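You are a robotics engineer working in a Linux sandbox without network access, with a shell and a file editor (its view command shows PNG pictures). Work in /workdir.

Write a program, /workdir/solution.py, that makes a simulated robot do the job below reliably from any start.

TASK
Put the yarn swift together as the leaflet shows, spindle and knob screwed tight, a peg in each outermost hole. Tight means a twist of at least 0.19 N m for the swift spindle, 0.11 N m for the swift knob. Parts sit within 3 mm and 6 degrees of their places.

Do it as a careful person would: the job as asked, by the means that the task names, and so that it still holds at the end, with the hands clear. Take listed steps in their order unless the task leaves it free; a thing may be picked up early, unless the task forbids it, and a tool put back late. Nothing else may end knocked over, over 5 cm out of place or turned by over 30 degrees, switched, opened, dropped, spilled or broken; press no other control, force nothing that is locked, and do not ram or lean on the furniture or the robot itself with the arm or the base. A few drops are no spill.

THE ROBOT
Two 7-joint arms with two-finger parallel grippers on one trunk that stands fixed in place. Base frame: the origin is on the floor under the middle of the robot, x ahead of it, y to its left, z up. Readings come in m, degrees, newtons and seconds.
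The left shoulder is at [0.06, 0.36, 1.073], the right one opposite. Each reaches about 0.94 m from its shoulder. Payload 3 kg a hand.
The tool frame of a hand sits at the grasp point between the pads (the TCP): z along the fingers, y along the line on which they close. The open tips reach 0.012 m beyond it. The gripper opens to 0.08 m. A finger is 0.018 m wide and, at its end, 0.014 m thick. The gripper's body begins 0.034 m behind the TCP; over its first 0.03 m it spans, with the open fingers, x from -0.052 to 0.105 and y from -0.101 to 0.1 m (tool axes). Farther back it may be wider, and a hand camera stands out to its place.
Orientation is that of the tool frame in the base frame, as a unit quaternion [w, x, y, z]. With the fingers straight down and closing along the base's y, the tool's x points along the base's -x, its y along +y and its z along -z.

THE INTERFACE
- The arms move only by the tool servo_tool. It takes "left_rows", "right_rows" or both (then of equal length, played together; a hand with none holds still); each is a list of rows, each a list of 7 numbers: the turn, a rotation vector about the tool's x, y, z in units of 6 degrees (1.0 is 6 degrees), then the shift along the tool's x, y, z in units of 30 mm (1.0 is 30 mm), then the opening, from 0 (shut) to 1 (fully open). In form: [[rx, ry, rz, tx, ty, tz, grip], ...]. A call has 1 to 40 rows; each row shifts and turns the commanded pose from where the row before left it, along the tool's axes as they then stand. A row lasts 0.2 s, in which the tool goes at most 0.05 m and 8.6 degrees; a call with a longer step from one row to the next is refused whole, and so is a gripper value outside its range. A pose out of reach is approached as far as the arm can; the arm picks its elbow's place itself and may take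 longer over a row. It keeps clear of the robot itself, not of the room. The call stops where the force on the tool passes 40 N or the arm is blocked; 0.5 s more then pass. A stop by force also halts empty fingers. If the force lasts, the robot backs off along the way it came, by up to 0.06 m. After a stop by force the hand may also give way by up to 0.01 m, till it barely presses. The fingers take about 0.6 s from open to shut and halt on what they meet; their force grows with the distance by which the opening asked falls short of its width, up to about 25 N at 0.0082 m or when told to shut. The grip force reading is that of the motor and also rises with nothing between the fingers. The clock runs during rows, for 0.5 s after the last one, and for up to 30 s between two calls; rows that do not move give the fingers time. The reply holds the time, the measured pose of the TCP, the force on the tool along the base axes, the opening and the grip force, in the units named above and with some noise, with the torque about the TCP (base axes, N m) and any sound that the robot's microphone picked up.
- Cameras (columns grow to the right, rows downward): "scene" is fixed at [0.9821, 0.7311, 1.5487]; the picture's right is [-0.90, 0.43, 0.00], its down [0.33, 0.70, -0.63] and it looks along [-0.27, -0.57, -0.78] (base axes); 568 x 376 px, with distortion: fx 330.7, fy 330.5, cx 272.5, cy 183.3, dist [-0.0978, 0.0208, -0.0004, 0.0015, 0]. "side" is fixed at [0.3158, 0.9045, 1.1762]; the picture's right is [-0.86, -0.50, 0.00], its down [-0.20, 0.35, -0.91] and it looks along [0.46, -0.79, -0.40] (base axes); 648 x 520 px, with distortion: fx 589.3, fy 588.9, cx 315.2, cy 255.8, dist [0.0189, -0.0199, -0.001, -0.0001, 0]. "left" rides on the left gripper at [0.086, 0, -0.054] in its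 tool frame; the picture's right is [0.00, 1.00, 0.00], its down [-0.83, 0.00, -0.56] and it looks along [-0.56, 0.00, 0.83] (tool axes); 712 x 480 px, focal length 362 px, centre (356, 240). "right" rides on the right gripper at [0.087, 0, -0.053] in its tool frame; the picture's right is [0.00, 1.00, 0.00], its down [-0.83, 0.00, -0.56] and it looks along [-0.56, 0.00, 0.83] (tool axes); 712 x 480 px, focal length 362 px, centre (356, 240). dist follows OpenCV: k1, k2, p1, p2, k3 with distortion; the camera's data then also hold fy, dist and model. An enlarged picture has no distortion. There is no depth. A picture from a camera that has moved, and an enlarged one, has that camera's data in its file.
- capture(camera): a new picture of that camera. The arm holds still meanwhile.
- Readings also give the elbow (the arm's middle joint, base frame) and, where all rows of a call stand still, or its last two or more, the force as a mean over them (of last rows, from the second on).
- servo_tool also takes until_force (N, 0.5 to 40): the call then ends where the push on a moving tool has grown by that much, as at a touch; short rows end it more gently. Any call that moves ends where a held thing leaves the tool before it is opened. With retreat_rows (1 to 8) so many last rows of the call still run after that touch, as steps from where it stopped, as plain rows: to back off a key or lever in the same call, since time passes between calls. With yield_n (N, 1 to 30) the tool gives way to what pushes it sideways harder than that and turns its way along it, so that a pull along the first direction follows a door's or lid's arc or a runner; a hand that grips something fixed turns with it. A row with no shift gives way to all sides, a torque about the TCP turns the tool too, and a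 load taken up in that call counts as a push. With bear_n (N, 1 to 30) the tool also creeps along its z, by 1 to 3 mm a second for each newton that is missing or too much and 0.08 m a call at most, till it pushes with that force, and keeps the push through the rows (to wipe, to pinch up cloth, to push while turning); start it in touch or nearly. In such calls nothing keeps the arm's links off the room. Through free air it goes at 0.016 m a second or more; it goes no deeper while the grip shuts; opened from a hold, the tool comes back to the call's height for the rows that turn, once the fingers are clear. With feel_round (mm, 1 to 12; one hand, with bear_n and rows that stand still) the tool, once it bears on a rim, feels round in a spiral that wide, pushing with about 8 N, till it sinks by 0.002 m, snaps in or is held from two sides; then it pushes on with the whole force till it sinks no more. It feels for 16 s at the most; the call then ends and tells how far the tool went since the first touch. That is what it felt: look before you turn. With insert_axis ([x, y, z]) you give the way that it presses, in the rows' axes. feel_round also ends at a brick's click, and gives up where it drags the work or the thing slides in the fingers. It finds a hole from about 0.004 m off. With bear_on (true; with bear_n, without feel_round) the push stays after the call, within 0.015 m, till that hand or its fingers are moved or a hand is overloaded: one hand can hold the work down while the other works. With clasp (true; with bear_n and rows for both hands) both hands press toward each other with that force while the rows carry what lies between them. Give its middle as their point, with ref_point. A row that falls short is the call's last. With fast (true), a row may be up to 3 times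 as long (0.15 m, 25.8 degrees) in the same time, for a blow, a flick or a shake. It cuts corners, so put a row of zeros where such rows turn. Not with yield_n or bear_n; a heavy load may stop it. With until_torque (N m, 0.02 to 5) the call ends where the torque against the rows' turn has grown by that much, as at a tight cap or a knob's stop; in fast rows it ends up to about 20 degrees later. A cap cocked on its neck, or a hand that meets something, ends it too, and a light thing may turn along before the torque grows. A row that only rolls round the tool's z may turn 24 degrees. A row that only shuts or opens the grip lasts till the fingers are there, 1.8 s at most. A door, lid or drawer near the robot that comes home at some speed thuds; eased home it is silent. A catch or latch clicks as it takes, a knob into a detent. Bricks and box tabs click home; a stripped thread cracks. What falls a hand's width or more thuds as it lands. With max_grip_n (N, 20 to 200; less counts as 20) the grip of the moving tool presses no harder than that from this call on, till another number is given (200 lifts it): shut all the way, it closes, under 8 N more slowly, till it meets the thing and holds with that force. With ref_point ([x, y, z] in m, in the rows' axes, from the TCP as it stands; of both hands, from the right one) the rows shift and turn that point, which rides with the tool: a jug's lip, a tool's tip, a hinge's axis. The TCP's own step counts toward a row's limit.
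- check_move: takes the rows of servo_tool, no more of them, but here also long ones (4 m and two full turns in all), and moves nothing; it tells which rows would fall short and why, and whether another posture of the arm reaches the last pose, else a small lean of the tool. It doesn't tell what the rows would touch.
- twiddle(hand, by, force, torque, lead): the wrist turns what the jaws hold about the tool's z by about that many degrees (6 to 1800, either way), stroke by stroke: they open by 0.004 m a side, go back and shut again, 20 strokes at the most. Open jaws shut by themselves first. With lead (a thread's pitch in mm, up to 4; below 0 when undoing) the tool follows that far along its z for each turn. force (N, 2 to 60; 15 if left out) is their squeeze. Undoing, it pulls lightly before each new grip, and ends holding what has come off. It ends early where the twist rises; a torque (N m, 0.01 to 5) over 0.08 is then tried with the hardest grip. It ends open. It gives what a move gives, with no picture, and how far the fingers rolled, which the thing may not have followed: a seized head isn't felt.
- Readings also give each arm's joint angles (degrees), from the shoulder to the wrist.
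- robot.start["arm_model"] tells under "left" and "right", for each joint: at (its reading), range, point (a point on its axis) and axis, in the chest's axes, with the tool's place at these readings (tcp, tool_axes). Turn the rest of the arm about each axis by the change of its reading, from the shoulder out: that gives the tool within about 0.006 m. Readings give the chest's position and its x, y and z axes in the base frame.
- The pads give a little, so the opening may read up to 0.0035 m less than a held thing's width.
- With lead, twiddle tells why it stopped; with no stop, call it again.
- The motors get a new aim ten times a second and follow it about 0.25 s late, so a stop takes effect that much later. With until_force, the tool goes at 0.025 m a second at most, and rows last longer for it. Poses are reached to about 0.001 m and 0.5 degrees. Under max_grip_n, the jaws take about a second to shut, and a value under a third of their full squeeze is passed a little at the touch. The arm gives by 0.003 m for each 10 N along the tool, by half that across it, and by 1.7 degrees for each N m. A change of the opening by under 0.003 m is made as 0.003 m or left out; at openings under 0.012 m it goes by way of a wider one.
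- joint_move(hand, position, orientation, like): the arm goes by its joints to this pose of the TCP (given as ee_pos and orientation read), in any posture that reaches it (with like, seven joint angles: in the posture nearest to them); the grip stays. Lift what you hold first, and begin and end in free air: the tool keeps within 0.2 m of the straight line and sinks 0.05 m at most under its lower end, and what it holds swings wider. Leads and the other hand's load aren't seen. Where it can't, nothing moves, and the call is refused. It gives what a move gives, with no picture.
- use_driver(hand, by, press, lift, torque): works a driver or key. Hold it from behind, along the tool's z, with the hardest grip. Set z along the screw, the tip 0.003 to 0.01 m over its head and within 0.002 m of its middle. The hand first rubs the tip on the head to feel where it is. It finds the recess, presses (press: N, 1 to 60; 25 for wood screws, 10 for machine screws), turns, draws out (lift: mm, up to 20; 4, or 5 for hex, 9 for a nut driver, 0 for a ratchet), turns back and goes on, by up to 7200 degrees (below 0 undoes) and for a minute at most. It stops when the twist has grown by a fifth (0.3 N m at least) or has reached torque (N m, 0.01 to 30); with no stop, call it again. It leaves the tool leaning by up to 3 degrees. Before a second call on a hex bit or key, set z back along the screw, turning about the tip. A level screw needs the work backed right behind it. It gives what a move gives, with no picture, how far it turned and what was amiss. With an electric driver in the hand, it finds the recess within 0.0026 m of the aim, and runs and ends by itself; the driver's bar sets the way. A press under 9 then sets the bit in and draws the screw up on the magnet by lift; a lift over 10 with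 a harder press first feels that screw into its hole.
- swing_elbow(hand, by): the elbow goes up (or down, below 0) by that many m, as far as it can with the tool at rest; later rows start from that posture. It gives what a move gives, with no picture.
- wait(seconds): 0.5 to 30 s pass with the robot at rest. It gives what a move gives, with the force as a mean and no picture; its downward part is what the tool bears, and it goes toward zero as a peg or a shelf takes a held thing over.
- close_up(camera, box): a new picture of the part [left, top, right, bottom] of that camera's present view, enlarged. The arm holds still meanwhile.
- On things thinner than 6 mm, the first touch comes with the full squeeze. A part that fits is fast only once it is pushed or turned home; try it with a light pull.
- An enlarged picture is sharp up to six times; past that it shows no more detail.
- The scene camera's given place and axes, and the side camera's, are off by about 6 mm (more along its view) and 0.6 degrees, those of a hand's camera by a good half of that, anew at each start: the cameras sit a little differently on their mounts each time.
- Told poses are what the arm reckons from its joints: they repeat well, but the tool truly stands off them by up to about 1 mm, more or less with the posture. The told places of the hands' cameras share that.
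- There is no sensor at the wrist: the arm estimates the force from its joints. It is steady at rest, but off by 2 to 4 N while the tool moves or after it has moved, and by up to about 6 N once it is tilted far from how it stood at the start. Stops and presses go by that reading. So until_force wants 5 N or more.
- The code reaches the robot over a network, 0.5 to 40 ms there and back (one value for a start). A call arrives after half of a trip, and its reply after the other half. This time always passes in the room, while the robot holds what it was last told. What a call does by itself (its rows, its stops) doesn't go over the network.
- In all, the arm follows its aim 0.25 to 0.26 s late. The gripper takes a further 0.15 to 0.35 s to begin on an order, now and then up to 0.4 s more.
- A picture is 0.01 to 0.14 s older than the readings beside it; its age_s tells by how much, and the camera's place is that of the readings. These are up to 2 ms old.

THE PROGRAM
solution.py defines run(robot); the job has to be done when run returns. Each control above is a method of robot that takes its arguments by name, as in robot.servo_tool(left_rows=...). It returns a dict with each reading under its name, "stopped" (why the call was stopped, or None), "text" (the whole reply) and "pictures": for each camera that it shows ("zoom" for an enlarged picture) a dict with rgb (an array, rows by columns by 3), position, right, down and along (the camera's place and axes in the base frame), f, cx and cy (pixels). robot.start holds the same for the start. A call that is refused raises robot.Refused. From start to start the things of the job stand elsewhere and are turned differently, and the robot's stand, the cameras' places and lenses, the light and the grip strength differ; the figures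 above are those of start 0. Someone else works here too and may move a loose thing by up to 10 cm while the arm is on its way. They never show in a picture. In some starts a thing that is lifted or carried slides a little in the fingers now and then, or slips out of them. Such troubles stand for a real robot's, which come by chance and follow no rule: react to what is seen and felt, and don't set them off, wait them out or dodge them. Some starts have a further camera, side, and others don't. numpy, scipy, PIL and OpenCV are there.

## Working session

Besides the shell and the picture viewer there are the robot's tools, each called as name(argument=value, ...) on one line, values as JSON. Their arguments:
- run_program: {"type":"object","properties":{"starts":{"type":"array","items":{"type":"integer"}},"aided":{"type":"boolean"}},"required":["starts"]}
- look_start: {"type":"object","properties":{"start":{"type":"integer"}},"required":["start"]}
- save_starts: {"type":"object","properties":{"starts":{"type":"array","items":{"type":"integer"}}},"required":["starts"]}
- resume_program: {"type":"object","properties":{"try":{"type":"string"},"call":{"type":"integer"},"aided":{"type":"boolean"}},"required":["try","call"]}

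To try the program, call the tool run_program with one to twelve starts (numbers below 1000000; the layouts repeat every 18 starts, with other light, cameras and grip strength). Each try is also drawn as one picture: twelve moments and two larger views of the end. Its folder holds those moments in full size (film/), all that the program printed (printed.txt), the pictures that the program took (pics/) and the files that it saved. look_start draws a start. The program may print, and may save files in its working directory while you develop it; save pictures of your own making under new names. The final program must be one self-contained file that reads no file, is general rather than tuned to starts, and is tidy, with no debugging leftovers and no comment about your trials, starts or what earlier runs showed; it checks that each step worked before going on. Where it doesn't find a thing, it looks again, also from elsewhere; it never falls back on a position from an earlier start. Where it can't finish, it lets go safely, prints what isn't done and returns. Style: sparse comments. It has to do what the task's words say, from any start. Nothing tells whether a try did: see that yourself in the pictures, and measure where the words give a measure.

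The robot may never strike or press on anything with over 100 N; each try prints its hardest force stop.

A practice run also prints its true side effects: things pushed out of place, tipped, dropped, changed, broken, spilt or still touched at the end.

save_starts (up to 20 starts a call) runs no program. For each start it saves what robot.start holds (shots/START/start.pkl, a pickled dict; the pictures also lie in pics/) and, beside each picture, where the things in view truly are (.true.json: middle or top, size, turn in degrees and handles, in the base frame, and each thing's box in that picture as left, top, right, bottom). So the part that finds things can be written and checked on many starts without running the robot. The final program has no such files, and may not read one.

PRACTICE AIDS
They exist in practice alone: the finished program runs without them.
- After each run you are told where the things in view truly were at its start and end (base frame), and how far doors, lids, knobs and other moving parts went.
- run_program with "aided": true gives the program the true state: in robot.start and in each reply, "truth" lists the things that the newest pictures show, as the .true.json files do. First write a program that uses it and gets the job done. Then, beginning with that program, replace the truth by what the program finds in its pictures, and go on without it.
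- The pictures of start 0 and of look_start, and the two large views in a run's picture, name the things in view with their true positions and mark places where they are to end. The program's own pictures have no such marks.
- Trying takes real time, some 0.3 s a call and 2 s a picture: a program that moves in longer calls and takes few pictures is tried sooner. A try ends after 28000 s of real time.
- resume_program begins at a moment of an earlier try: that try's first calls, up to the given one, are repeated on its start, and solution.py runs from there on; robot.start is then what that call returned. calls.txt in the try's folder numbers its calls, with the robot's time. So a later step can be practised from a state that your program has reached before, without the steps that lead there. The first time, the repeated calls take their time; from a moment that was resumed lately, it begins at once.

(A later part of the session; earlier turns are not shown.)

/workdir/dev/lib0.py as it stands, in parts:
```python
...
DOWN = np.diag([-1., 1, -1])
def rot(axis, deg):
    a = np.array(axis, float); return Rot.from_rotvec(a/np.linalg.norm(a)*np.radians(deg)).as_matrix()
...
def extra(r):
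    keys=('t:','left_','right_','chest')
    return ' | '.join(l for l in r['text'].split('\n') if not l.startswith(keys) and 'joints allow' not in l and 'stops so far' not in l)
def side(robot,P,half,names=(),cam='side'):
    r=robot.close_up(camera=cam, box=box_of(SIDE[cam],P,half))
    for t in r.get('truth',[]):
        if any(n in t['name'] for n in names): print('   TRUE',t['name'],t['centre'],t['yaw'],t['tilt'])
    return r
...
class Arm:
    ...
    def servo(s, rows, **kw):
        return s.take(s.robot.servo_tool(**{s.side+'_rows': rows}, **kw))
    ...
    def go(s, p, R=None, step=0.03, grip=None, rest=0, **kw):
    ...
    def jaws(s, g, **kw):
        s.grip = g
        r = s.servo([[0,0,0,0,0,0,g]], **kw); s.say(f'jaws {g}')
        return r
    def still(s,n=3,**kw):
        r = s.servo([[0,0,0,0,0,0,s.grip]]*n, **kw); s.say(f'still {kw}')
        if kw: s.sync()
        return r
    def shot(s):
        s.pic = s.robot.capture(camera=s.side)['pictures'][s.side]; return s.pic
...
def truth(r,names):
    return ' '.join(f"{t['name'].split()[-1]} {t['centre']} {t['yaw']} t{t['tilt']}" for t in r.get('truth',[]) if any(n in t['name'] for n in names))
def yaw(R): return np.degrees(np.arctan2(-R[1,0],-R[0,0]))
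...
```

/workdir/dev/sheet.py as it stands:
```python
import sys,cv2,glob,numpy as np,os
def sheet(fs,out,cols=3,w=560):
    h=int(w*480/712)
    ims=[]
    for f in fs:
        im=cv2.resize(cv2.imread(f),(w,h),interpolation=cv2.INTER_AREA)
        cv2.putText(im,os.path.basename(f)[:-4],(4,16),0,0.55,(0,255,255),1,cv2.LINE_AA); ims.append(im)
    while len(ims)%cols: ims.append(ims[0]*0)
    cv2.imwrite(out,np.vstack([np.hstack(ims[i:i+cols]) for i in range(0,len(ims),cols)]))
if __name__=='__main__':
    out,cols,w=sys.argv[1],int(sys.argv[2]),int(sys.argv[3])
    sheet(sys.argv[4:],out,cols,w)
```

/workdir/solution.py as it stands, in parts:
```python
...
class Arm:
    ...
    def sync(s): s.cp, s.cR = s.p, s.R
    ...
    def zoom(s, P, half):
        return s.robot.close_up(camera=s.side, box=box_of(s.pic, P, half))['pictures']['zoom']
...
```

View /workdir/view/s.png

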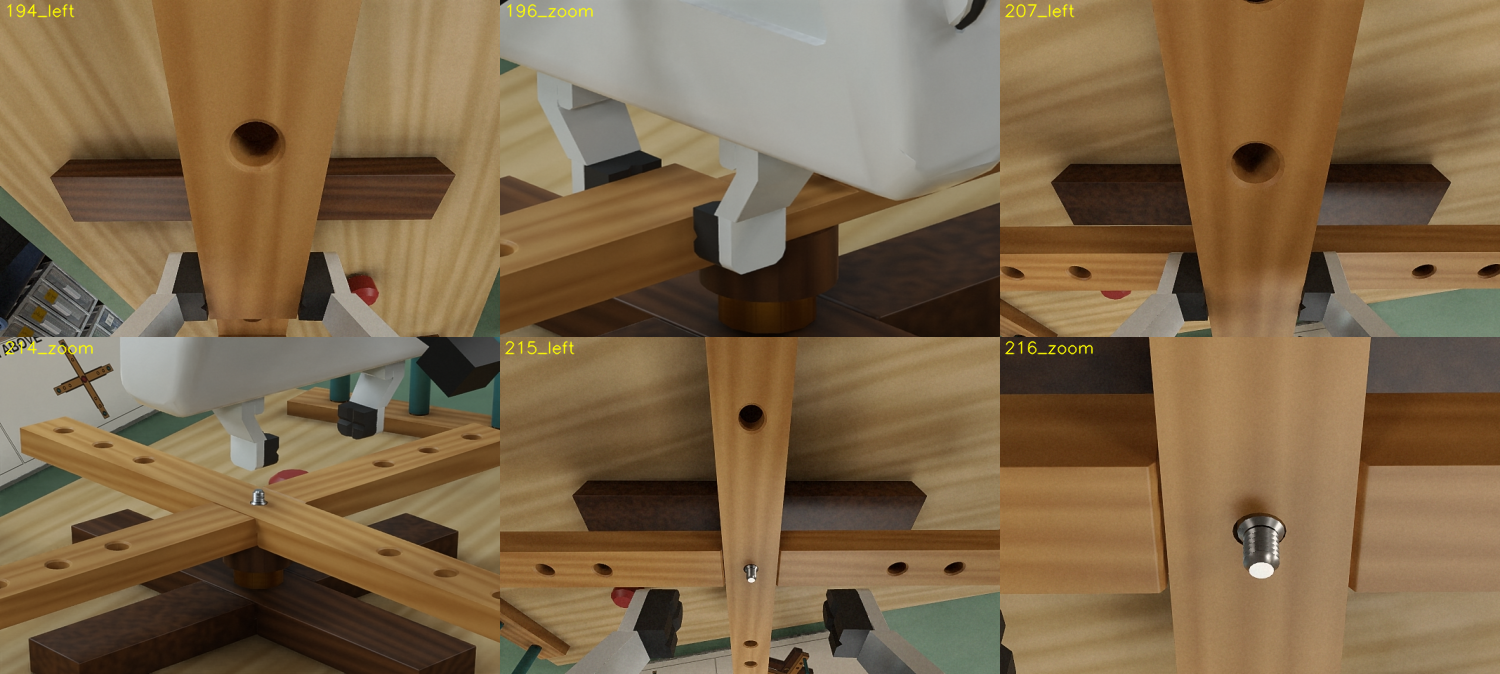

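resume_program(try="015_start0", call=180, aided=true)

```text
start 0: the program ran to its end; ended at 475 s after 58 calls; force stops 0; side effects: swift spindle is still touched; picture: runs/016_start0/film.png
truly, at the start (base frame, m): cross foot middle [0.755, -0.077, 0.74], turned 0.0 degrees; spacer ring middle [0.578, 0.221, 0.739], turned 174.0 degrees; lower arm middle [0.755, 0.418, 0.738], turned 0.0 degrees; upper arm middle [0.755, 0.493, 0.738], turned 0.0 degrees; yarn peg middle [0.695, -0.162, 0.774], turned -90.0 degrees; yarn peg middle [0.755, -0.162, 0.774], turned -90.0 degrees; yarn peg middle [0.815, -0.162, 0.774], turned -90.0 degrees; yarn peg middle [0.875, -0.162, 0.774], turned -90.0 degrees; swift spindle middle [0.591, -0.085, 0.74], turned -132.0 degrees; swift knob middle [0.813, 0.012, 0.74], turned -22.0 degrees; swift base middle [0.755, 0.168, 0.74], turned -90.0 degrees; swift board middle [0.755, 0.168, 0.73], turned -90.0 degrees
truly, at the end (base frame, m): cross foot middle [0.746, 0.167, 0.74], turned -17.0 degrees; spacer ring middle [0.746, 0.167, 0.775], turned 168.0 degrees; lower arm middle [0.745, 0.167, 0.794], turned -115.0 degrees; upper arm middle [0.755, 0.493, 0.738], turned 0.0 degrees; yarn peg middle [0.695, -0.162, 0.774], turned -90.0 degrees; yarn peg middle [0.755, -0.162, 0.774], turned -90.0 degrees; yarn peg middle [0.815, -0.162, 0.774], turned -90.0 degrees; yarn peg middle [0.875, -0.162, 0.774], turned -90.0 degrees; swift spindle middle [0.746, 0.167, 0.773], turned -43.0 degrees; swift knob middle [0.813, 0.012, 0.74], turned -22.0 degrees; swift base middle [0.746, 0.167, 0.74], turned -107.0 degrees; swift board middle [0.755, 0.168, 0.73], turned -90.0 degrees; swift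 leaflet middle [1.086, 0.042, 0.853], turned -88.0 degrees
go err [ 0.9 -0.1 26.9] 0.5d [813.9  11.9 771.9] [-0.5 -1.1  1.9] 0.0556 stopped in row 2 (left hand): the force on the tool changed by as much as was asked; the commanded pose now li
jaws 0 [813.   12.1 772.1] [-0.8 -1.2 -0.2] 0.0 
   TRUE swift knob [0.813, 0.012, 0.74] -22.0 0
jaws 0 [773.9  -9.5 796.3] [-0.2 -1.6 -0.3] 0.0 
go err [-0.5  0.  12.9] 0.2d [745.7 167.  822.9] [ 0.4 -0.1  0. ] 0.0 stopped in row 12 (left hand): the force on the tool changed by as much as was asked; the commanded pose now l
   TRUE swift knob [0.813, 0.012, 0.74] -22.0 0
turn 270 90 180 [745.8 166.6 823.1] [ 0.8 -0.9  0.6] -0.04 arm [0.755, 0.493, 0.738] 0.0 t0 knob [0.813, 0.012, 0.74] -22.0 t0 base [0.746, 0.167, 0.74] -107.0 t0 
turn 270 90 -180 [745.2 166.5 822.8] [-1.1 -0.2 -0.2] 0.04 arm [0.755, 0.493, 0.738] 0.0 t0 knob [0.813, 0.012, 0.74] -22.0 t0 base [0.746, 0.167, 0.74] -107.0 t0 
turn 270 90 -180 [745.3 166.8 822.9] [-0.4  0.1 -0.4] 0.07 arm [0.755, 0.493, 0.738] 0.0 t0 knob [0.813, 0.012, 0.74] -22.0 t0 base [0.746, 0.167, 0.74] -107.0 t0 
turn 270 90 -180 [745.3 167.2 822.9] [-0.3 -0.5  0.3] -0.02 arm [0.755, 0.493, 0.738] 0.0 t0 knob [0.813, 0.012, 0.74] -22.0 t0 base [0.746, 0.167, 0.74] -107.0 t0 
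turn 270 90 180 [745.7 166.9 822.9] [0.5 0.  1.9] 0.0 arm [0.755, 0.493, 0.738] 0.0 t0 knob [0.813, 0.012, 0.74] -22.0 t0 base [0.746, 0.167, 0.74] -107.0 t0 
turn 270 90 180 [745.6 166.9 823. ] [-0.6  0.3  0.9] -0.02 arm [0.755, 0.493, 0.738] 0.0 t0 knob [0.813, 0.012, 0.74] -22.0 t0 base [0.746, 0.167, 0.74] -107.0 t0 
turn 270 90 180 [745.4 166.8 822.8] [-1.7 -0.5  1.4] -0.07 arm [0.755, 0.493, 0.738] 0.0 t0 knob [0.813, 0.012, 0.74] -22.0 t0 base [0.746, 0.167, 0.74] -107.0 t0 
turn 270 90 180 [745.5 166.7 823.1] [-0.4 -2.4  2.7] 0.01 arm [0.755, 0.493, 0.738] 0.0 t0 knob [0.813, 0.012, 0.74] -22.0 t0 base [0.746, 0.167, 0.74] -107.0 t0 
turn 270 90 -180 [745.4 166.9 823.1] [-0.4 -0.1 -0.8] -0.09 arm [0.755, 0.493, 0.738] 0.0 t0 knob [0.813, 0.012, 0.74] -22.0 t0 base [0.746, 0.167, 0.74] -107.0 t0 
   TRUE swift knob [0.813, 0.012, 0.74] -22.0 0
```

```bash
cd /workdir; cat dev/lib0.py > solution.py; cat >> solution.py <<'EOF'
def run(robot):
    robot.start=robot.wait(seconds=0.5)
    L, Rr = Arm(robot,'left'), Arm(robot,'right')
    for A in (L,Rr):
        A.say=lambda tag,L=A: print(tag[:40],(L.p*1000).round(1),L.F,L.width,extra(L.r)[:90]) if L.r['stopped'] or 'jaws 0 ' in tag+' ' or 'still' in tag or 'tw' in tag else None
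    def where(n,P=[0.75,0.15,0.75],half=0.3):
        r=robot.close_up(camera='scene',box=[150,90,420,350]); t=[t for t in r['truth'] if n in t['name']][0]; return np.array(t['centre']),t['yaw']
    def pick(A,g,R,up,grip=0.7):
        for k in range(3):
            A.go(g+[0,0,up],R,grip=grip); A.go(g,until_force=8); A.jaws(0); A.go(g+[0,0,up])
            if A.width>0.005: return
    c=np.array([0.7462,0.1670,0.0]); psi=-17
    L.grip=0.8; L.go([0.6,0.4,0.9])
    R=rot(Z,25)@rot(Y,-20)@DOWN
    Rr.go([0.7,0,0.9],R)
    pick(Rr,np.array([0.813,0.012,0.745]),R,0.04)
    Rr.go([0.60,0.03,0.785]); Rr.go([0.60,0.03,0.743],until_force=6); Rr.jaws(0.7); Rr.go([0.6,0.03,0.85]); Rr.go([0.5,-0.35,1.0],DOWN)
    for name,y,off,Q in (('lower',0.418,0.03,rot(Z,psi-90)),('upper',0.493,0.035,rot(Z,psi))):
        pick(L,np.array([0.755-off,y,0.743]),DOWN,0.1)
        g=c+Q@[-off,0,0]
        L.go(g+[0,0,0.84],Q@DOWN); L.go(g+[0,0,0.833],rest=2)
        L.go(g+[0,0,0.79],until_force=6,step=0.003)
        if L.p[2]>0.803: L.still(bear_n=8,feel_round=2)
        L.jaws(0.7); L.go(g+[0,0,0.86])
    k,_=where('knob'); k[2]=0.744
    L.go(k+[0,0,0.12],DOWN)
    pick(L,k,DOWN,0.11)
    L.go(c+[0,0,0.854],rot(Z,90)@DOWN); L.go(c+[0,0,0.84],rest=2); L.shot()
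    L.go(c+[0,0,0.81],until_force=6,step=0.002); side(robot,c+[0,0,0.81],0.03,['knob','arm'])
    def turn(deg,T):
        n=int(np.ceil(abs(deg)/15)); y0=yaw(L.R)
        r=L.servo([[0,0,deg/n/6,0,0,deg/n/360/30 if L.grip==0 else 0,L.grip]]*n,**({'until_torque':T} if T else {}))
        print('turn',deg,round(y0),round(yaw(L.R)),(L.p*1000).round(1),L.F,L.M[2],truth(r,['knob','base','upper']),extra(r)[:50])
        return r
    for i in range(9):
        y0=yaw(L.R); r=turn(270,0.15)
        if r['stopped']: break
        L.servo([[0,0,0,0,0,0,0.5]]); L.grip=0.5
        L.servo([[0,0,-270/12/6,0,0,0,0.5]]*12); L.servo([[0,0,0,0,0,0,0]]); L.grip=0
    side(robot,c+[0,0,0.81],0.03,['knob'])
EOF
```

```text
(no output)
```

resume_program(try="014_start0", call=151, aided=true)

```text
start 0: the program ran to its end; ended at 432 s after 49 calls; force stops 0; side effects: swift knob is still touched; picture: runs/017_start0/film.png
truly, at the start (base frame, m): cross foot middle [0.755, -0.077, 0.74], turned 0.0 degrees; spacer ring middle [0.578, 0.221, 0.739], turned 174.0 degrees; lower arm middle [0.755, 0.418, 0.738], turned 0.0 degrees; upper arm middle [0.755, 0.493, 0.738], turned 0.0 degrees; yarn peg middle [0.695, -0.162, 0.774], turned -90.0 degrees; yarn peg middle [0.755, -0.162, 0.774], turned -90.0 degrees; yarn peg middle [0.815, -0.162, 0.774], turned -90.0 degrees; yarn peg middle [0.875, -0.162, 0.774], turned -90.0 degrees; swift spindle middle [0.591, -0.085, 0.74], turned -132.0 degrees; swift knob middle [0.813, 0.012, 0.74], turned -22.0 degrees; swift base middle [0.755, 0.168, 0.74], turned -90.0 degrees; swift board middle [0.755, 0.168, 0.73], turned -90.0 degrees
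truly, at the end (base frame, m): cross foot middle [0.747, 0.166, 0.74], turned -16.0 degrees; spacer ring middle [0.747, 0.165, 0.775], turned 178.0 degrees; lower arm middle [0.747, 0.165, 0.794], turned -105.0 degrees; upper arm middle [0.747, 0.165, 0.794], turned -16.0 degrees; yarn peg middle [0.695, -0.162, 0.774], turned -90.0 degrees; yarn peg middle [0.755, -0.162, 0.774], turned -90.0 degrees; yarn peg middle [0.815, -0.162, 0.774], turned -90.0 degrees; yarn peg middle [0.875, -0.162, 0.774], turned -90.0 degrees; swift spindle middle [0.746, 0.166, 0.773], turned -43.0 degrees; swift knob middle [0.746, 0.166, 0.821], turned 150.0 degrees; swift base middle [0.746, 0.166, 0.74], turned -107.0 degrees; swift board middle [0.755, 0.168, 0.73], turned -90.0 degrees; swift leaflet middle [1.086, 0.042, 0.853], turned -88.0 degrees
jaws 0 [813.8  11.4 745. ] [1.1 0.5 1.4] 0.0291 
go err [ 0.3 -0.2  1.5] 0.1d [600.3  29.8 744.5] [ 1.2 -0.7  2. ] 0.0291 stopped in row 2 (right hand): the force on the tool changed by as much as was asked; the 
jaws 0 [724.1 417.3 744.5] [-0.2 -0.1 -0.5] 0.0317 
go err [-0.9  0.1 14.6] 0.2d [754.1 195.8 804.6] [-0.1 -0.1  0.7] 0.0317 stopped in row 12 (left hand): the force on the tool changed by as much as was asked; the 
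still {'bear_n': 8, 'feel_round': 2} [755.3 196.7 801.4] [2.2 5.5 5.6] 0.0317 the left tool went since the first touch: [0.001, 0.0008, -0.0029]
jaws 0 [720.6 492.9 742.9] [-0.7 -0.9  1.2] 0.0317 
go err [ 0.7 -0.  13.8] 0.2d [713.4 177.2 803.8] [ 1.2 -1.9  0. ] 0.0317 stopped in row 12 (left hand): the force on the tool changed by as much as was asked; the 
still {'bear_n': 8, 'feel_round': 2} [713.3 176.4 800.5] [-3.2  2.5  5.4] 0.0317 the left tool went since the first touch: [-0.0003, -0.0009, -0.0026]
jaws 0 [600.5  29.9 745. ] [-1.   0.3 -0.9] 0.0286 
go err [-0.2  0.3 17. ] 0.6d [746.  167.3 827. ] [ 1.  -2.   0.5] 0.0283 stopped in row 9 (left hand): the force on the tool changed by as much as was asked; the c
   TRUE lower arm [0.747, 0.167, 0.794] -104.0 0
   TRUE upper arm [0.747, 0.167, 0.794] -15.0 0
   TRUE swift knob [0.746, 0.167, 0.822] 69.0 5
turn 270 90 -180 [745.4 166.3 826.1] [-2.7 -0.8 -2.5] -0.05 arm [0.746, 0.165, 0.794] -16.0 t0 knob [0.746, 0.166, 0.821] 160.0 t0 base [0.746, 0.166, 0.74] -107.0 t0 
turn 270 90 80 [746.4 166.5 826.6] [-1.5  0.1 -0.2] 0.02 arm [0.747, 0.165, 0.794] -16.0 t0 knob [0.746, 0.166, 0.821] 150.0 t0 base [0.746, 0.166, 0.74] -107.0 t0 stopped in row 2 (left hand): the torque grew by t
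   TRUE swift knob [0.746, 0.166, 0.821] 150.0 0
```

```bash
cd /workdir; tail -1 runs/017_start0/calls.txt; cat dev/lib0.py > solution.py; cat >> solution.py <<'EOF'
def run(robot):
    robot.start=robot.wait(seconds=0.5)
    L, Rr = Arm(robot,'left'), Arm(robot,'right')
    c=np.array([0.7462,0.1662,0.0]); L.grip=0
    def turn(deg,T,step=15):
        n=int(np.ceil(abs(deg)/step)); y0=yaw(L.R)
        r=L.servo([[0,0,deg/n/6,0,0,deg/n/360/30 if L.grip==0 else 0,L.grip]]*n,**({'until_torque':T} if T else {}))
        print('turn',deg,T,round(y0),round(yaw(L.R)),(L.p*1000).round(1),L.F,L.M[2],L.width,truth(r,['knob','base','upper']),extra(r)[:75], r['t'])
        return r
    def rewind(deg):
        L.servo([[0,0,0,0,0,0,0.5]]); L.grip=0.5
        L.servo([[0,0,-deg/12/6,0,0,0,0.5]]*12); L.servo([[0,0,0,0,0,0,0]]); L.grip=0
    L.servo([[0,0,0,0,0,0,0.5]]); side(robot,c+[0,0,0.81],0.03,['knob']); L.servo([[0,0,0,0,0,0,0]])
    for i in range(11):
        y0=yaw(L.R); r=turn(250,0.2)
        d=(y0-yaw(L.R))%360
        rewind(d)
        if r['stopped'] and i>3: break
    side(robot,c+[0,0,0.81],0.03,['knob'])
EOF
```

```text
200 432.4 s close_up
```

resume_program(try="017_start0", call=200, aided=true)

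```text
start 0: the program ran to its end; ended at 509 s after 41 calls; force stops 1, the hardest at 40 N; side effects: none; picture: runs/018_start0/film.png
truly, at the start (base frame, m): cross foot middle [0.755, -0.077, 0.74], turned 0.0 degrees; spacer ring middle [0.578, 0.221, 0.739], turned 174.0 degrees; lower arm middle [0.755, 0.418, 0.738], turned 0.0 degrees; upper arm middle [0.755, 0.493, 0.738], turned 0.0 degrees; yarn peg middle [0.695, -0.162, 0.774], turned -90.0 degrees; yarn peg middle [0.755, -0.162, 0.774], turned -90.0 degrees; yarn peg middle [0.815, -0.162, 0.774], turned -90.0 degrees; yarn peg middle [0.875, -0.162, 0.774], turned -90.0 degrees; swift spindle middle [0.591, -0.085, 0.74], turned -132.0 degrees; swift knob middle [0.813, 0.012, 0.74], turned -22.0 degrees; swift base middle [0.755, 0.168, 0.74], turned -90.0 degrees; swift board middle [0.755, 0.168, 0.73], turned -90.0 degrees
truly, at the end (base frame, m): cross foot middle [0.745, 0.166, 0.74], turned -17.0 degrees; spacer ring middle [0.745, 0.167, 0.775], turned -178.0 degrees; lower arm middle [0.745, 0.167, 0.794], turned -96.0 degrees; upper arm middle [0.76, 0.194, 0.805], turned 4.0 degrees; yarn peg middle [0.695, -0.162, 0.774], turned -90.0 degrees; yarn peg middle [0.755, -0.162, 0.774], turned -90.0 degrees; yarn peg middle [0.815, -0.162, 0.774], turned -90.0 degrees; yarn peg middle [0.875, -0.162, 0.774], turned -90.0 degrees; swift spindle middle [0.745, 0.166, 0.773], turned -43.0 degrees; swift knob middle [0.601, 0.039, 0.74], turned -17.0 degrees; swift base middle [0.745, 0.166, 0.74], turned -107.0 degrees; swift board middle [0.755, 0.168, 0.73], turned -90.0 degrees; swift leaflet middle [1.086, 0.042, 0.853], turned -88.0 degrees
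   TRUE swift knob [0.601, 0.039, 0.74] -17.0 0
turn 250 0.2 178 103 [749.6 168.7 836.6] [-2.2 -1.6 -0.5] -0.11 0.0 arm [0.76, 0.193, 0.805] 4.0 t22 knob [0.601, 0.039, 0.74] -17.0 t0 base [0.745, 0.166, 0.74] -107.0 t0 left hand out of reach, approached as far as the arm can: row 6 (row 6: joi 444.6
turn 250 0.2 179 143 [749.5 167.8 836.4] [ 0.3 -0.1  0.2] 0.0 0.0 arm [0.76, 0.193, 0.805] 4.0 t22 knob [0.601, 0.039, 0.74] -17.0 t0 base [0.745, 0.166, 0.74] -107.0 t0 stopped in row 3 (left hand): the torque grew by the amount asked; the comm 451.5
turn 250 0.2 179 103 [749.8 168.3 836.2] [ 0.1 -0.9 -0.8] -0.06 0.0 arm [0.76, 0.193, 0.805] 4.0 t22 knob [0.601, 0.039, 0.74] -17.0 t0 base [0.745, 0.166, 0.74] -107.0 t0 left hand out of reach, approached as far as the arm can: row 6 (row 6: joi 458.9
turn 250 0.2 179 103 [749.6 168.4 836.5] [ 0.  -1.3  1.2] -0.1 0.0 arm [0.76, 0.194, 0.805] 4.0 t22 knob [0.601, 0.039, 0.74] -17.0 t0 base [0.745, 0.166, 0.74] -107.0 t0 left hand out of reach, approached as far as the arm can: row 6 (row 6: joi 466.2
turn 250 0.2 179 103 [748.3 168.1 836.5] [-2.6 -0.2  0.3] -0.03 0.0 arm [0.76, 0.194, 0.805] 4.0 t22 knob [0.601, 0.039, 0.74] -17.0 t0 base [0.745, 0.166, 0.74] -107.0 t0 left hand out of reach, approached as far as the arm can: row 6 (row 6: joi 473.8
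turn 250 0.2 179 103 [748.5 168.4 836.8] [-0.7 -0.8  1.7] 0.02 0.0 arm [0.76, 0.194, 0.805] 4.0 t22 knob [0.601, 0.039, 0.74] -17.0 t0 base [0.745, 0.166, 0.74] -107.0 t0 left hand out of reach, approached as far as the arm can: row 6 (row 6: joi 481.8
turn 250 0.2 179 103 [748.8 168.5 836.5] [-0.3 -1.4 -0.9] 0.0 0.0 arm [0.76, 0.194, 0.805] 4.0 t22 knob [0.601, 0.039, 0.74] -17.0 t0 base [0.745, 0.166, 0.74] -107.0 t0 left hand out of reach, approached as far as the arm can: row 6 (row 6: joi 489.4
turn 250 0.2 179 103 [748.6 168.7 836.6] [-0.8  0.2 -1.1] -0.08 0.0 arm [0.76, 0.194, 0.805] 4.0 t22 knob [0.601, 0.039, 0.74] -17.0 t0 base [0.745, 0.166, 0.74] -107.0 t0 left hand out of reach, approached as far as the arm can: row 6 (row 6: joi 496.7
turn 250 0.2 179 135 [749.6 169.1 837.4] [-1.4 -1.3  0.6] -0.06 0.0 arm [0.76, 0.194, 0.805] 4.0 t22 knob [0.601, 0.039, 0.74] -17.0 t0 base [0.745, 0.166, 0.74] -107.0 t0 stopped in row 5 (left hand): the torque grew by the amount asked; the comm 503.7
   TRUE swift knob [0.601, 0.039, 0.74] -17.0 0
```

```bash
cd /workdir; python3 - <<'EOF'
s=open('runs/017_start0/solution.py').read()
s=s[:s.index("    def turn(deg,T):")]
s=s.replace("if L.p[2]>0.803: L.still(bear_n=8,feel_round=2)","if L.p[2]>0.806: L.still(bear_n=8,feel_round=2)")
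s+='''
    def turn(deg,T,step=15):
        n=int(np.ceil(abs(deg)/step)); y0=yaw(L.R)
        r=L.servo([[0,0,deg/n/6,0,0,deg/n/360/30 if L.grip==0 else 0,L.grip]]*n,**({'until_torque':T} if T else {}))
        print('turn',T,round((y0-yaw(L.R))%360),(L.p*1000).round(1),L.F[2],L.width,truth(r,['knob','base']).replace('0.74',''),extra(r)[:60])
        return r
    def rewind(deg):
        L.servo([[0,0,0,0,0,0,0.5]]); L.grip=0.5
        L.servo([[0,0,-deg/12/6,0,0,0,0.5]]*12); L.servo([[0,0,0,0,0,0,0]]); L.grip=0
    for i in range(13):
        y0=yaw(L.R); r=turn(260,0.15,10)
        d=(y0-yaw(L.R))%360
        rewind(d)
        if r['stopped'] and L.p[2]<0.8225 and d<30: break
    side(robot,c+[0,0,0.81],0.03,['knob'])
    for T in (0.1,0.15,0.2,0.25,0.3):
        y0=yaw(L.R); r=turn(40,T,2); rewind((y0-yaw(L.R))%360)
    L.jaws(0.6); L.sync(); L.go(L.p+[0,0,0.08]); L.go([0.55,0.45,0.98],DOWN)
    m,ya=where('lower'); h=m+0.16*np.array([np.cos(np.radians(ya)),np.sin(np.radians(ya)),0]); h[2]=0
    Rr.go([0.695,-0.162,0.9],DOWN)
    pick(Rr,np.array([0.695,-0.162,0.794]),DOWN,0.1,0.5)
    Rr.go(h+[0,0,0.894]); Rr.go(h+[0,0,0.88],rest=2); Rr.shot(); Rr.zoom(h+[0,0,0.82],0.03); side(robot,h+[0,0,0.84],0.05)
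    Rr.go(h+[0,0,0.845],until_force=6,step=0.002)
    if Rr.p[2]>0.865: Rr.still(bear_n=8,feel_round=3)
    for k in range(5):
        r=Rr.servo([[0,0,0,0,0,0.05,0]]); print(Rr.p,Rr.F,[ (t['centre'],t['tilt']) for t in r['truth'] if t['name']=='yarn peg' and t['centre'][1]>-0.1 or 'base' in t['name']],extra(r))
    side(robot,h+[0,0,0.84],0.05)
    for k in range(8):
        r=Rr.servo([[0,0,0,0,0,-0.07,0]]); print(Rr.p,Rr.F,[ (t['centre'],t['tilt']) for t in r['truth'] if t['name']=='yarn peg' and t['centre'][1]>-0.1 or 'base' in t['name']],extra(r))
'''
open('solution.py','w').write(s)
EOF
```

```text
(no output)
```

resume_program(try="014_start0", call=151, aided=true)

```text
start 0: the program ran to its end; ended at 605 s after 145 calls; force stops 0; side effects: swift peg0 is still touched; picture: runs/019_start0/film.png
truly, at the start (base frame, m): cross foot middle [0.755, -0.077, 0.74], turned 0.0 degrees; spacer ring middle [0.578, 0.221, 0.739], turned 174.0 degrees; lower arm middle [0.755, 0.418, 0.738], turned 0.0 degrees; upper arm middle [0.755, 0.493, 0.738], turned 0.0 degrees; yarn peg middle [0.695, -0.162, 0.774], turned -90.0 degrees; yarn peg middle [0.755, -0.162, 0.774], turned -90.0 degrees; yarn peg middle [0.815, -0.162, 0.774], turned -90.0 degrees; yarn peg middle [0.875, -0.162, 0.774], turned -90.0 degrees; swift spindle middle [0.591, -0.085, 0.74], turned -132.0 degrees; swift knob middle [0.813, 0.012, 0.74], turned -22.0 degrees; swift base middle [0.755, 0.168, 0.74], turned -90.0 degrees; swift board middle [0.755, 0.168, 0.73], turned -90.0 degrees
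truly, at the end (base frame, m): cross foot middle [0.746, 0.169, 0.74], turned -27.0 degrees; spacer ring middle [0.746, 0.17, 0.775], turned 153.0 degrees; lower arm middle [0.746, 0.17, 0.794], turned -124.0 degrees; upper arm middle [0.747, 0.169, 0.794], turned -35.0 degrees; yarn peg middle [0.656, 0.038, 0.845], turned -90.0 degrees; yarn peg middle [0.755, -0.162, 0.774], turned -90.0 degrees; yarn peg middle [0.815, -0.162, 0.774], turned -90.0 degrees; yarn peg middle [0.875, -0.162, 0.774], turned -90.0 degrees; swift spindle middle [0.746, 0.169, 0.773], turned -53.0 degrees; swift knob middle [0.746, 0.169, 0.815], turned 57.0 degrees; swift base middle [0.746, 0.169, 0.74], turned -117.0 degrees; swift board middle [0.755, 0.168, 0.73], turned -90.0 degrees; swift leaflet middle [1.086, 0.042, 0.853], turned -88.0 degrees; napkin middle [0.854, 0.655, 0.739], its own corners [[0.776, 0.746, 0.725], [0.782, 0.582, 0.725], [0.929, 0.57, 0.736], [0.922, 0.715, 0.725]], 35% lying open; white bin middle [0.852, 0.655, 0.74], turned -90.0 degrees
.15 6 [746.  166.7 824.3] -1.3 0.0286 knob [6, 0.169, 0.815] 63.0 t0 base [6, 0.169, ] -117.0 t0 stopped in row 2 (left hand): the torque grew by the amount 
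   TRUE swift knob [0.746, 0.169, 0.815] 63.0 0
turn 0.1 1 [746.  166.6 824.6] -1.9 0.0289 knob [6, 0.169, 0.815] 63.0 t0 base [6, 0.169, ] -117.0 t0 stopped in row 2 (left hand): the torque grew by the amount 
turn 0.15 1 [746.  166.6 824.7] -2.4 0.0289 knob [6, 0.169, 0.815] 62.0 t0 base [6, 0.169, ] -117.0 t0 stopped in row 2 (left hand): the torque grew by the amount 
turn 0.2 1 [745.9 166.7 824.7] 0.4 0.0289 knob [6, 0.169, 0.815] 60.0 t0 base [6, 0.169, ] -117.0 t0 stopped in row 3 (left hand): the torque grew by the amount 
turn 0.25 6 [745.8 166.9 824.6] -2.2 0.0289 knob [6, 0.169, 0.815] 58.0 t0 base [6, 0.169, ] -117.0 t0 stopped in row 5 (left hand): the torque grew by the amount 
turn 0.3 7 [745.7 166.5 825. ] 0.1 0.0289 knob [6, 0.169, 0.815] 57.0 t0 base [6, 0.169, ] -117.0 t0 stopped in row 4 (left hand): the torque grew by the amount 
jaws 0 [ 694.6 -161.5  795.4] [-0.9  0.4  0.5] 0.0135 
go err [-0.8 -0.2 12.5] 0.2d [655.7  37.2 857.5] [-1.3 -0.2  0.9] 0.0135 stopped in row 15 (right hand): the force on the tool changed by as much as was asked; the
[0.6562 0.0377 0.8566] [-2.8 -1.8  2.4] [([0.656, 0.038, 0.835], 1), ([0.746, 0.169, 0.74], 0)] 
[0.6558 0.0377 0.8556] [-3.3 -2.7  2.7] [([0.656, 0.038, 0.834], 1), ([0.746, 0.169, 0.74], 0)] 
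[0.6558 0.0374 0.8549] [-2.8 -1.7  3.9] [([0.656, 0.038, 0.833], 1), ([0.746, 0.169, 0.74], 0)] 
[0.6552 0.0382 0.8511] [-1.5 -2.1  0.8] [([0.655, 0.038, 0.829], 1), ([0.746, 0.169, 0.74], 0)] 
[0.656  0.0376 0.8504] [-1.5 -1.1  0.8] [([0.656, 0.038, 0.829], 1), ([0.746, 0.169, 0.74], 0)] 
[0.6559 0.0376 0.8516] [-1.1  0.3 -0.9] [([0.656, 0.038, 0.83], 1), ([0.746, 0.169, 0.74], 0)] 
[0.6559 0.0377 0.854 ] [ 0.1  0.6 -1.4] [([0.656, 0.038, 0.833], 1), ([0.746, 0.169, 0.74], 0)] 
[0.6558 0.0379 0.8559] [ 0.   0.1 -1.6] [([0.656, 0.038, 0.834], 1), ([0.746, 0.169, 0.74], 0)] 
[0.656  0.0379 0.8581] [-0.6  0.  -1.6] [([0.656, 0.038, 0.837], 1), ([0.746, 0.169, 0.74], 0)] 
[0.6558 0.0379 0.8601] [-0.4  0.7 -2.2] [([0.656, 0.038, 0.839], 1), ([0.746, 0.169, 0.74], 0)] 
[0.6558 0.0379 0.8622] [-0.2  1.  -1.7] [([0.656, 0.038, 0.841], 1), ([0.746, 0.169, 0.74], 0)] 
[0.6558 0.0383 0.8643] [ 0.3  1.1 -1.4] [([0.656, 0.038, 0.843], 0), ([0.746, 0.169, 0.74], 0)] 
[0.6557 0.0381 0.8664] [ 0.1  1.6 -1.3] [([0.656, 0.038, 0.845], 0), ([0.746, 0.169, 0.74], 0)]
```

```bash
cd /workdir; grep '^turn' runs/019_start0/printed.txt | head -14 | cut -c1-140; python3 dev/sheet.py view/s.png 3 500 $(ls runs/019_start0/pics/*.png | grep -v 000_ | tail -9 | sed -n '2,4p;7,9p')
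```

```text
turn 0.15 260 [746.4 167.6 823.7] -3.2 0.0283 knob [7, 0.168, 0.82] 173.0 t0 base [7, 0.168, ] -108.0 t0 
turn 0.15 260 [746.6 166.3 823.9] 0.4 0.0291 knob [5, 0.166, 0.82] -87.0 t0 base [5, 0.166, ] -109.0 t0 
turn 0.15 260 [746.7 167.6 823.3] -1.6 0.0294 knob [8, 0.168, 0.819] 13.0 t0 base [8, 0.168, ] -112.0 t0 
turn 0.15 35 [746.8 167.6 824.5] -0.7 0.0286 knob [7, 0.167, 0.819] -21.0 t0 base [7, 0.168, ] -112.0 t0 stopped in row 4 (left hand): the t
turn 0.15 87 [746.6 167.6 824.6] 0.8 0.0283 knob [7, 0.168, 0.819] -107.0 t0 base [7, 0.168, ] -112.0 t0 stopped in row 10 (left hand): the 
turn 0.15 260 [746.8 167.6 823.9] -2.4 0.0286 knob [7, 0.168, 0.818] -7.0 t0 base [7, 0.168, ] -113.0 t0 
turn 0.15 260 [746.3 166.8 823.9] -0.8 0.0291 knob [6, 0.167, 0.817] 92.0 t0 base [5, 0.166, ] -112.0 t0 
turn 0.15 260 [746.2 168.7 823.9] 0.5 0.0291 knob [8, 0.169, 0.816] -168.0 t0 base [7, 0.169, ] -114.0 t0 
turn 0.15 260 [746.8 167.  823.2] 1.5 0.0286 knob [5, 0.167, 0.816] -67.0 t0 base [5, 0.167, ] -116.0 t0 
turn 0.15 226 [746.7 168.2 823.8] -1.2 0.0286 knob [8, 0.169, 0.815] 67.0 t0 base [8, 0.169, ] -118.0 t0 stopped in row 24 (left hand): the 
turn 0.15 11 [746.  167.2 824.4] 0.1 0.0283 knob [6, 0.169, 0.815] 59.0 t0 base [6, 0.169, ] -118.0 t0 stopped in row 2 (left hand): the tor
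turn 0.15 2 [746.2 166.9 824.4] 0.8 0.0289 knob [6, 0.169, 0.815] 60.0 t0 base [6, 0.169, ] -117.0 t0 stopped in row 2 (left hand): the torq
turn 0.15 6 [746.  166.7 824.3] -1.3 0.0286 knob [6, 0.169, 0.815] 63.0 t0 base [6, 0.169, ] -117.0 t0 stopped in row 2 (left hand): the tor
turn 0.1 1 [746.  166.6 824.6] -1.9 0.0289 knob [6, 0.169, 0.815] 63.0 t0 base [6, 0.169, ] -117.0 t0 stopped in row 2 (left hand): the torq
```

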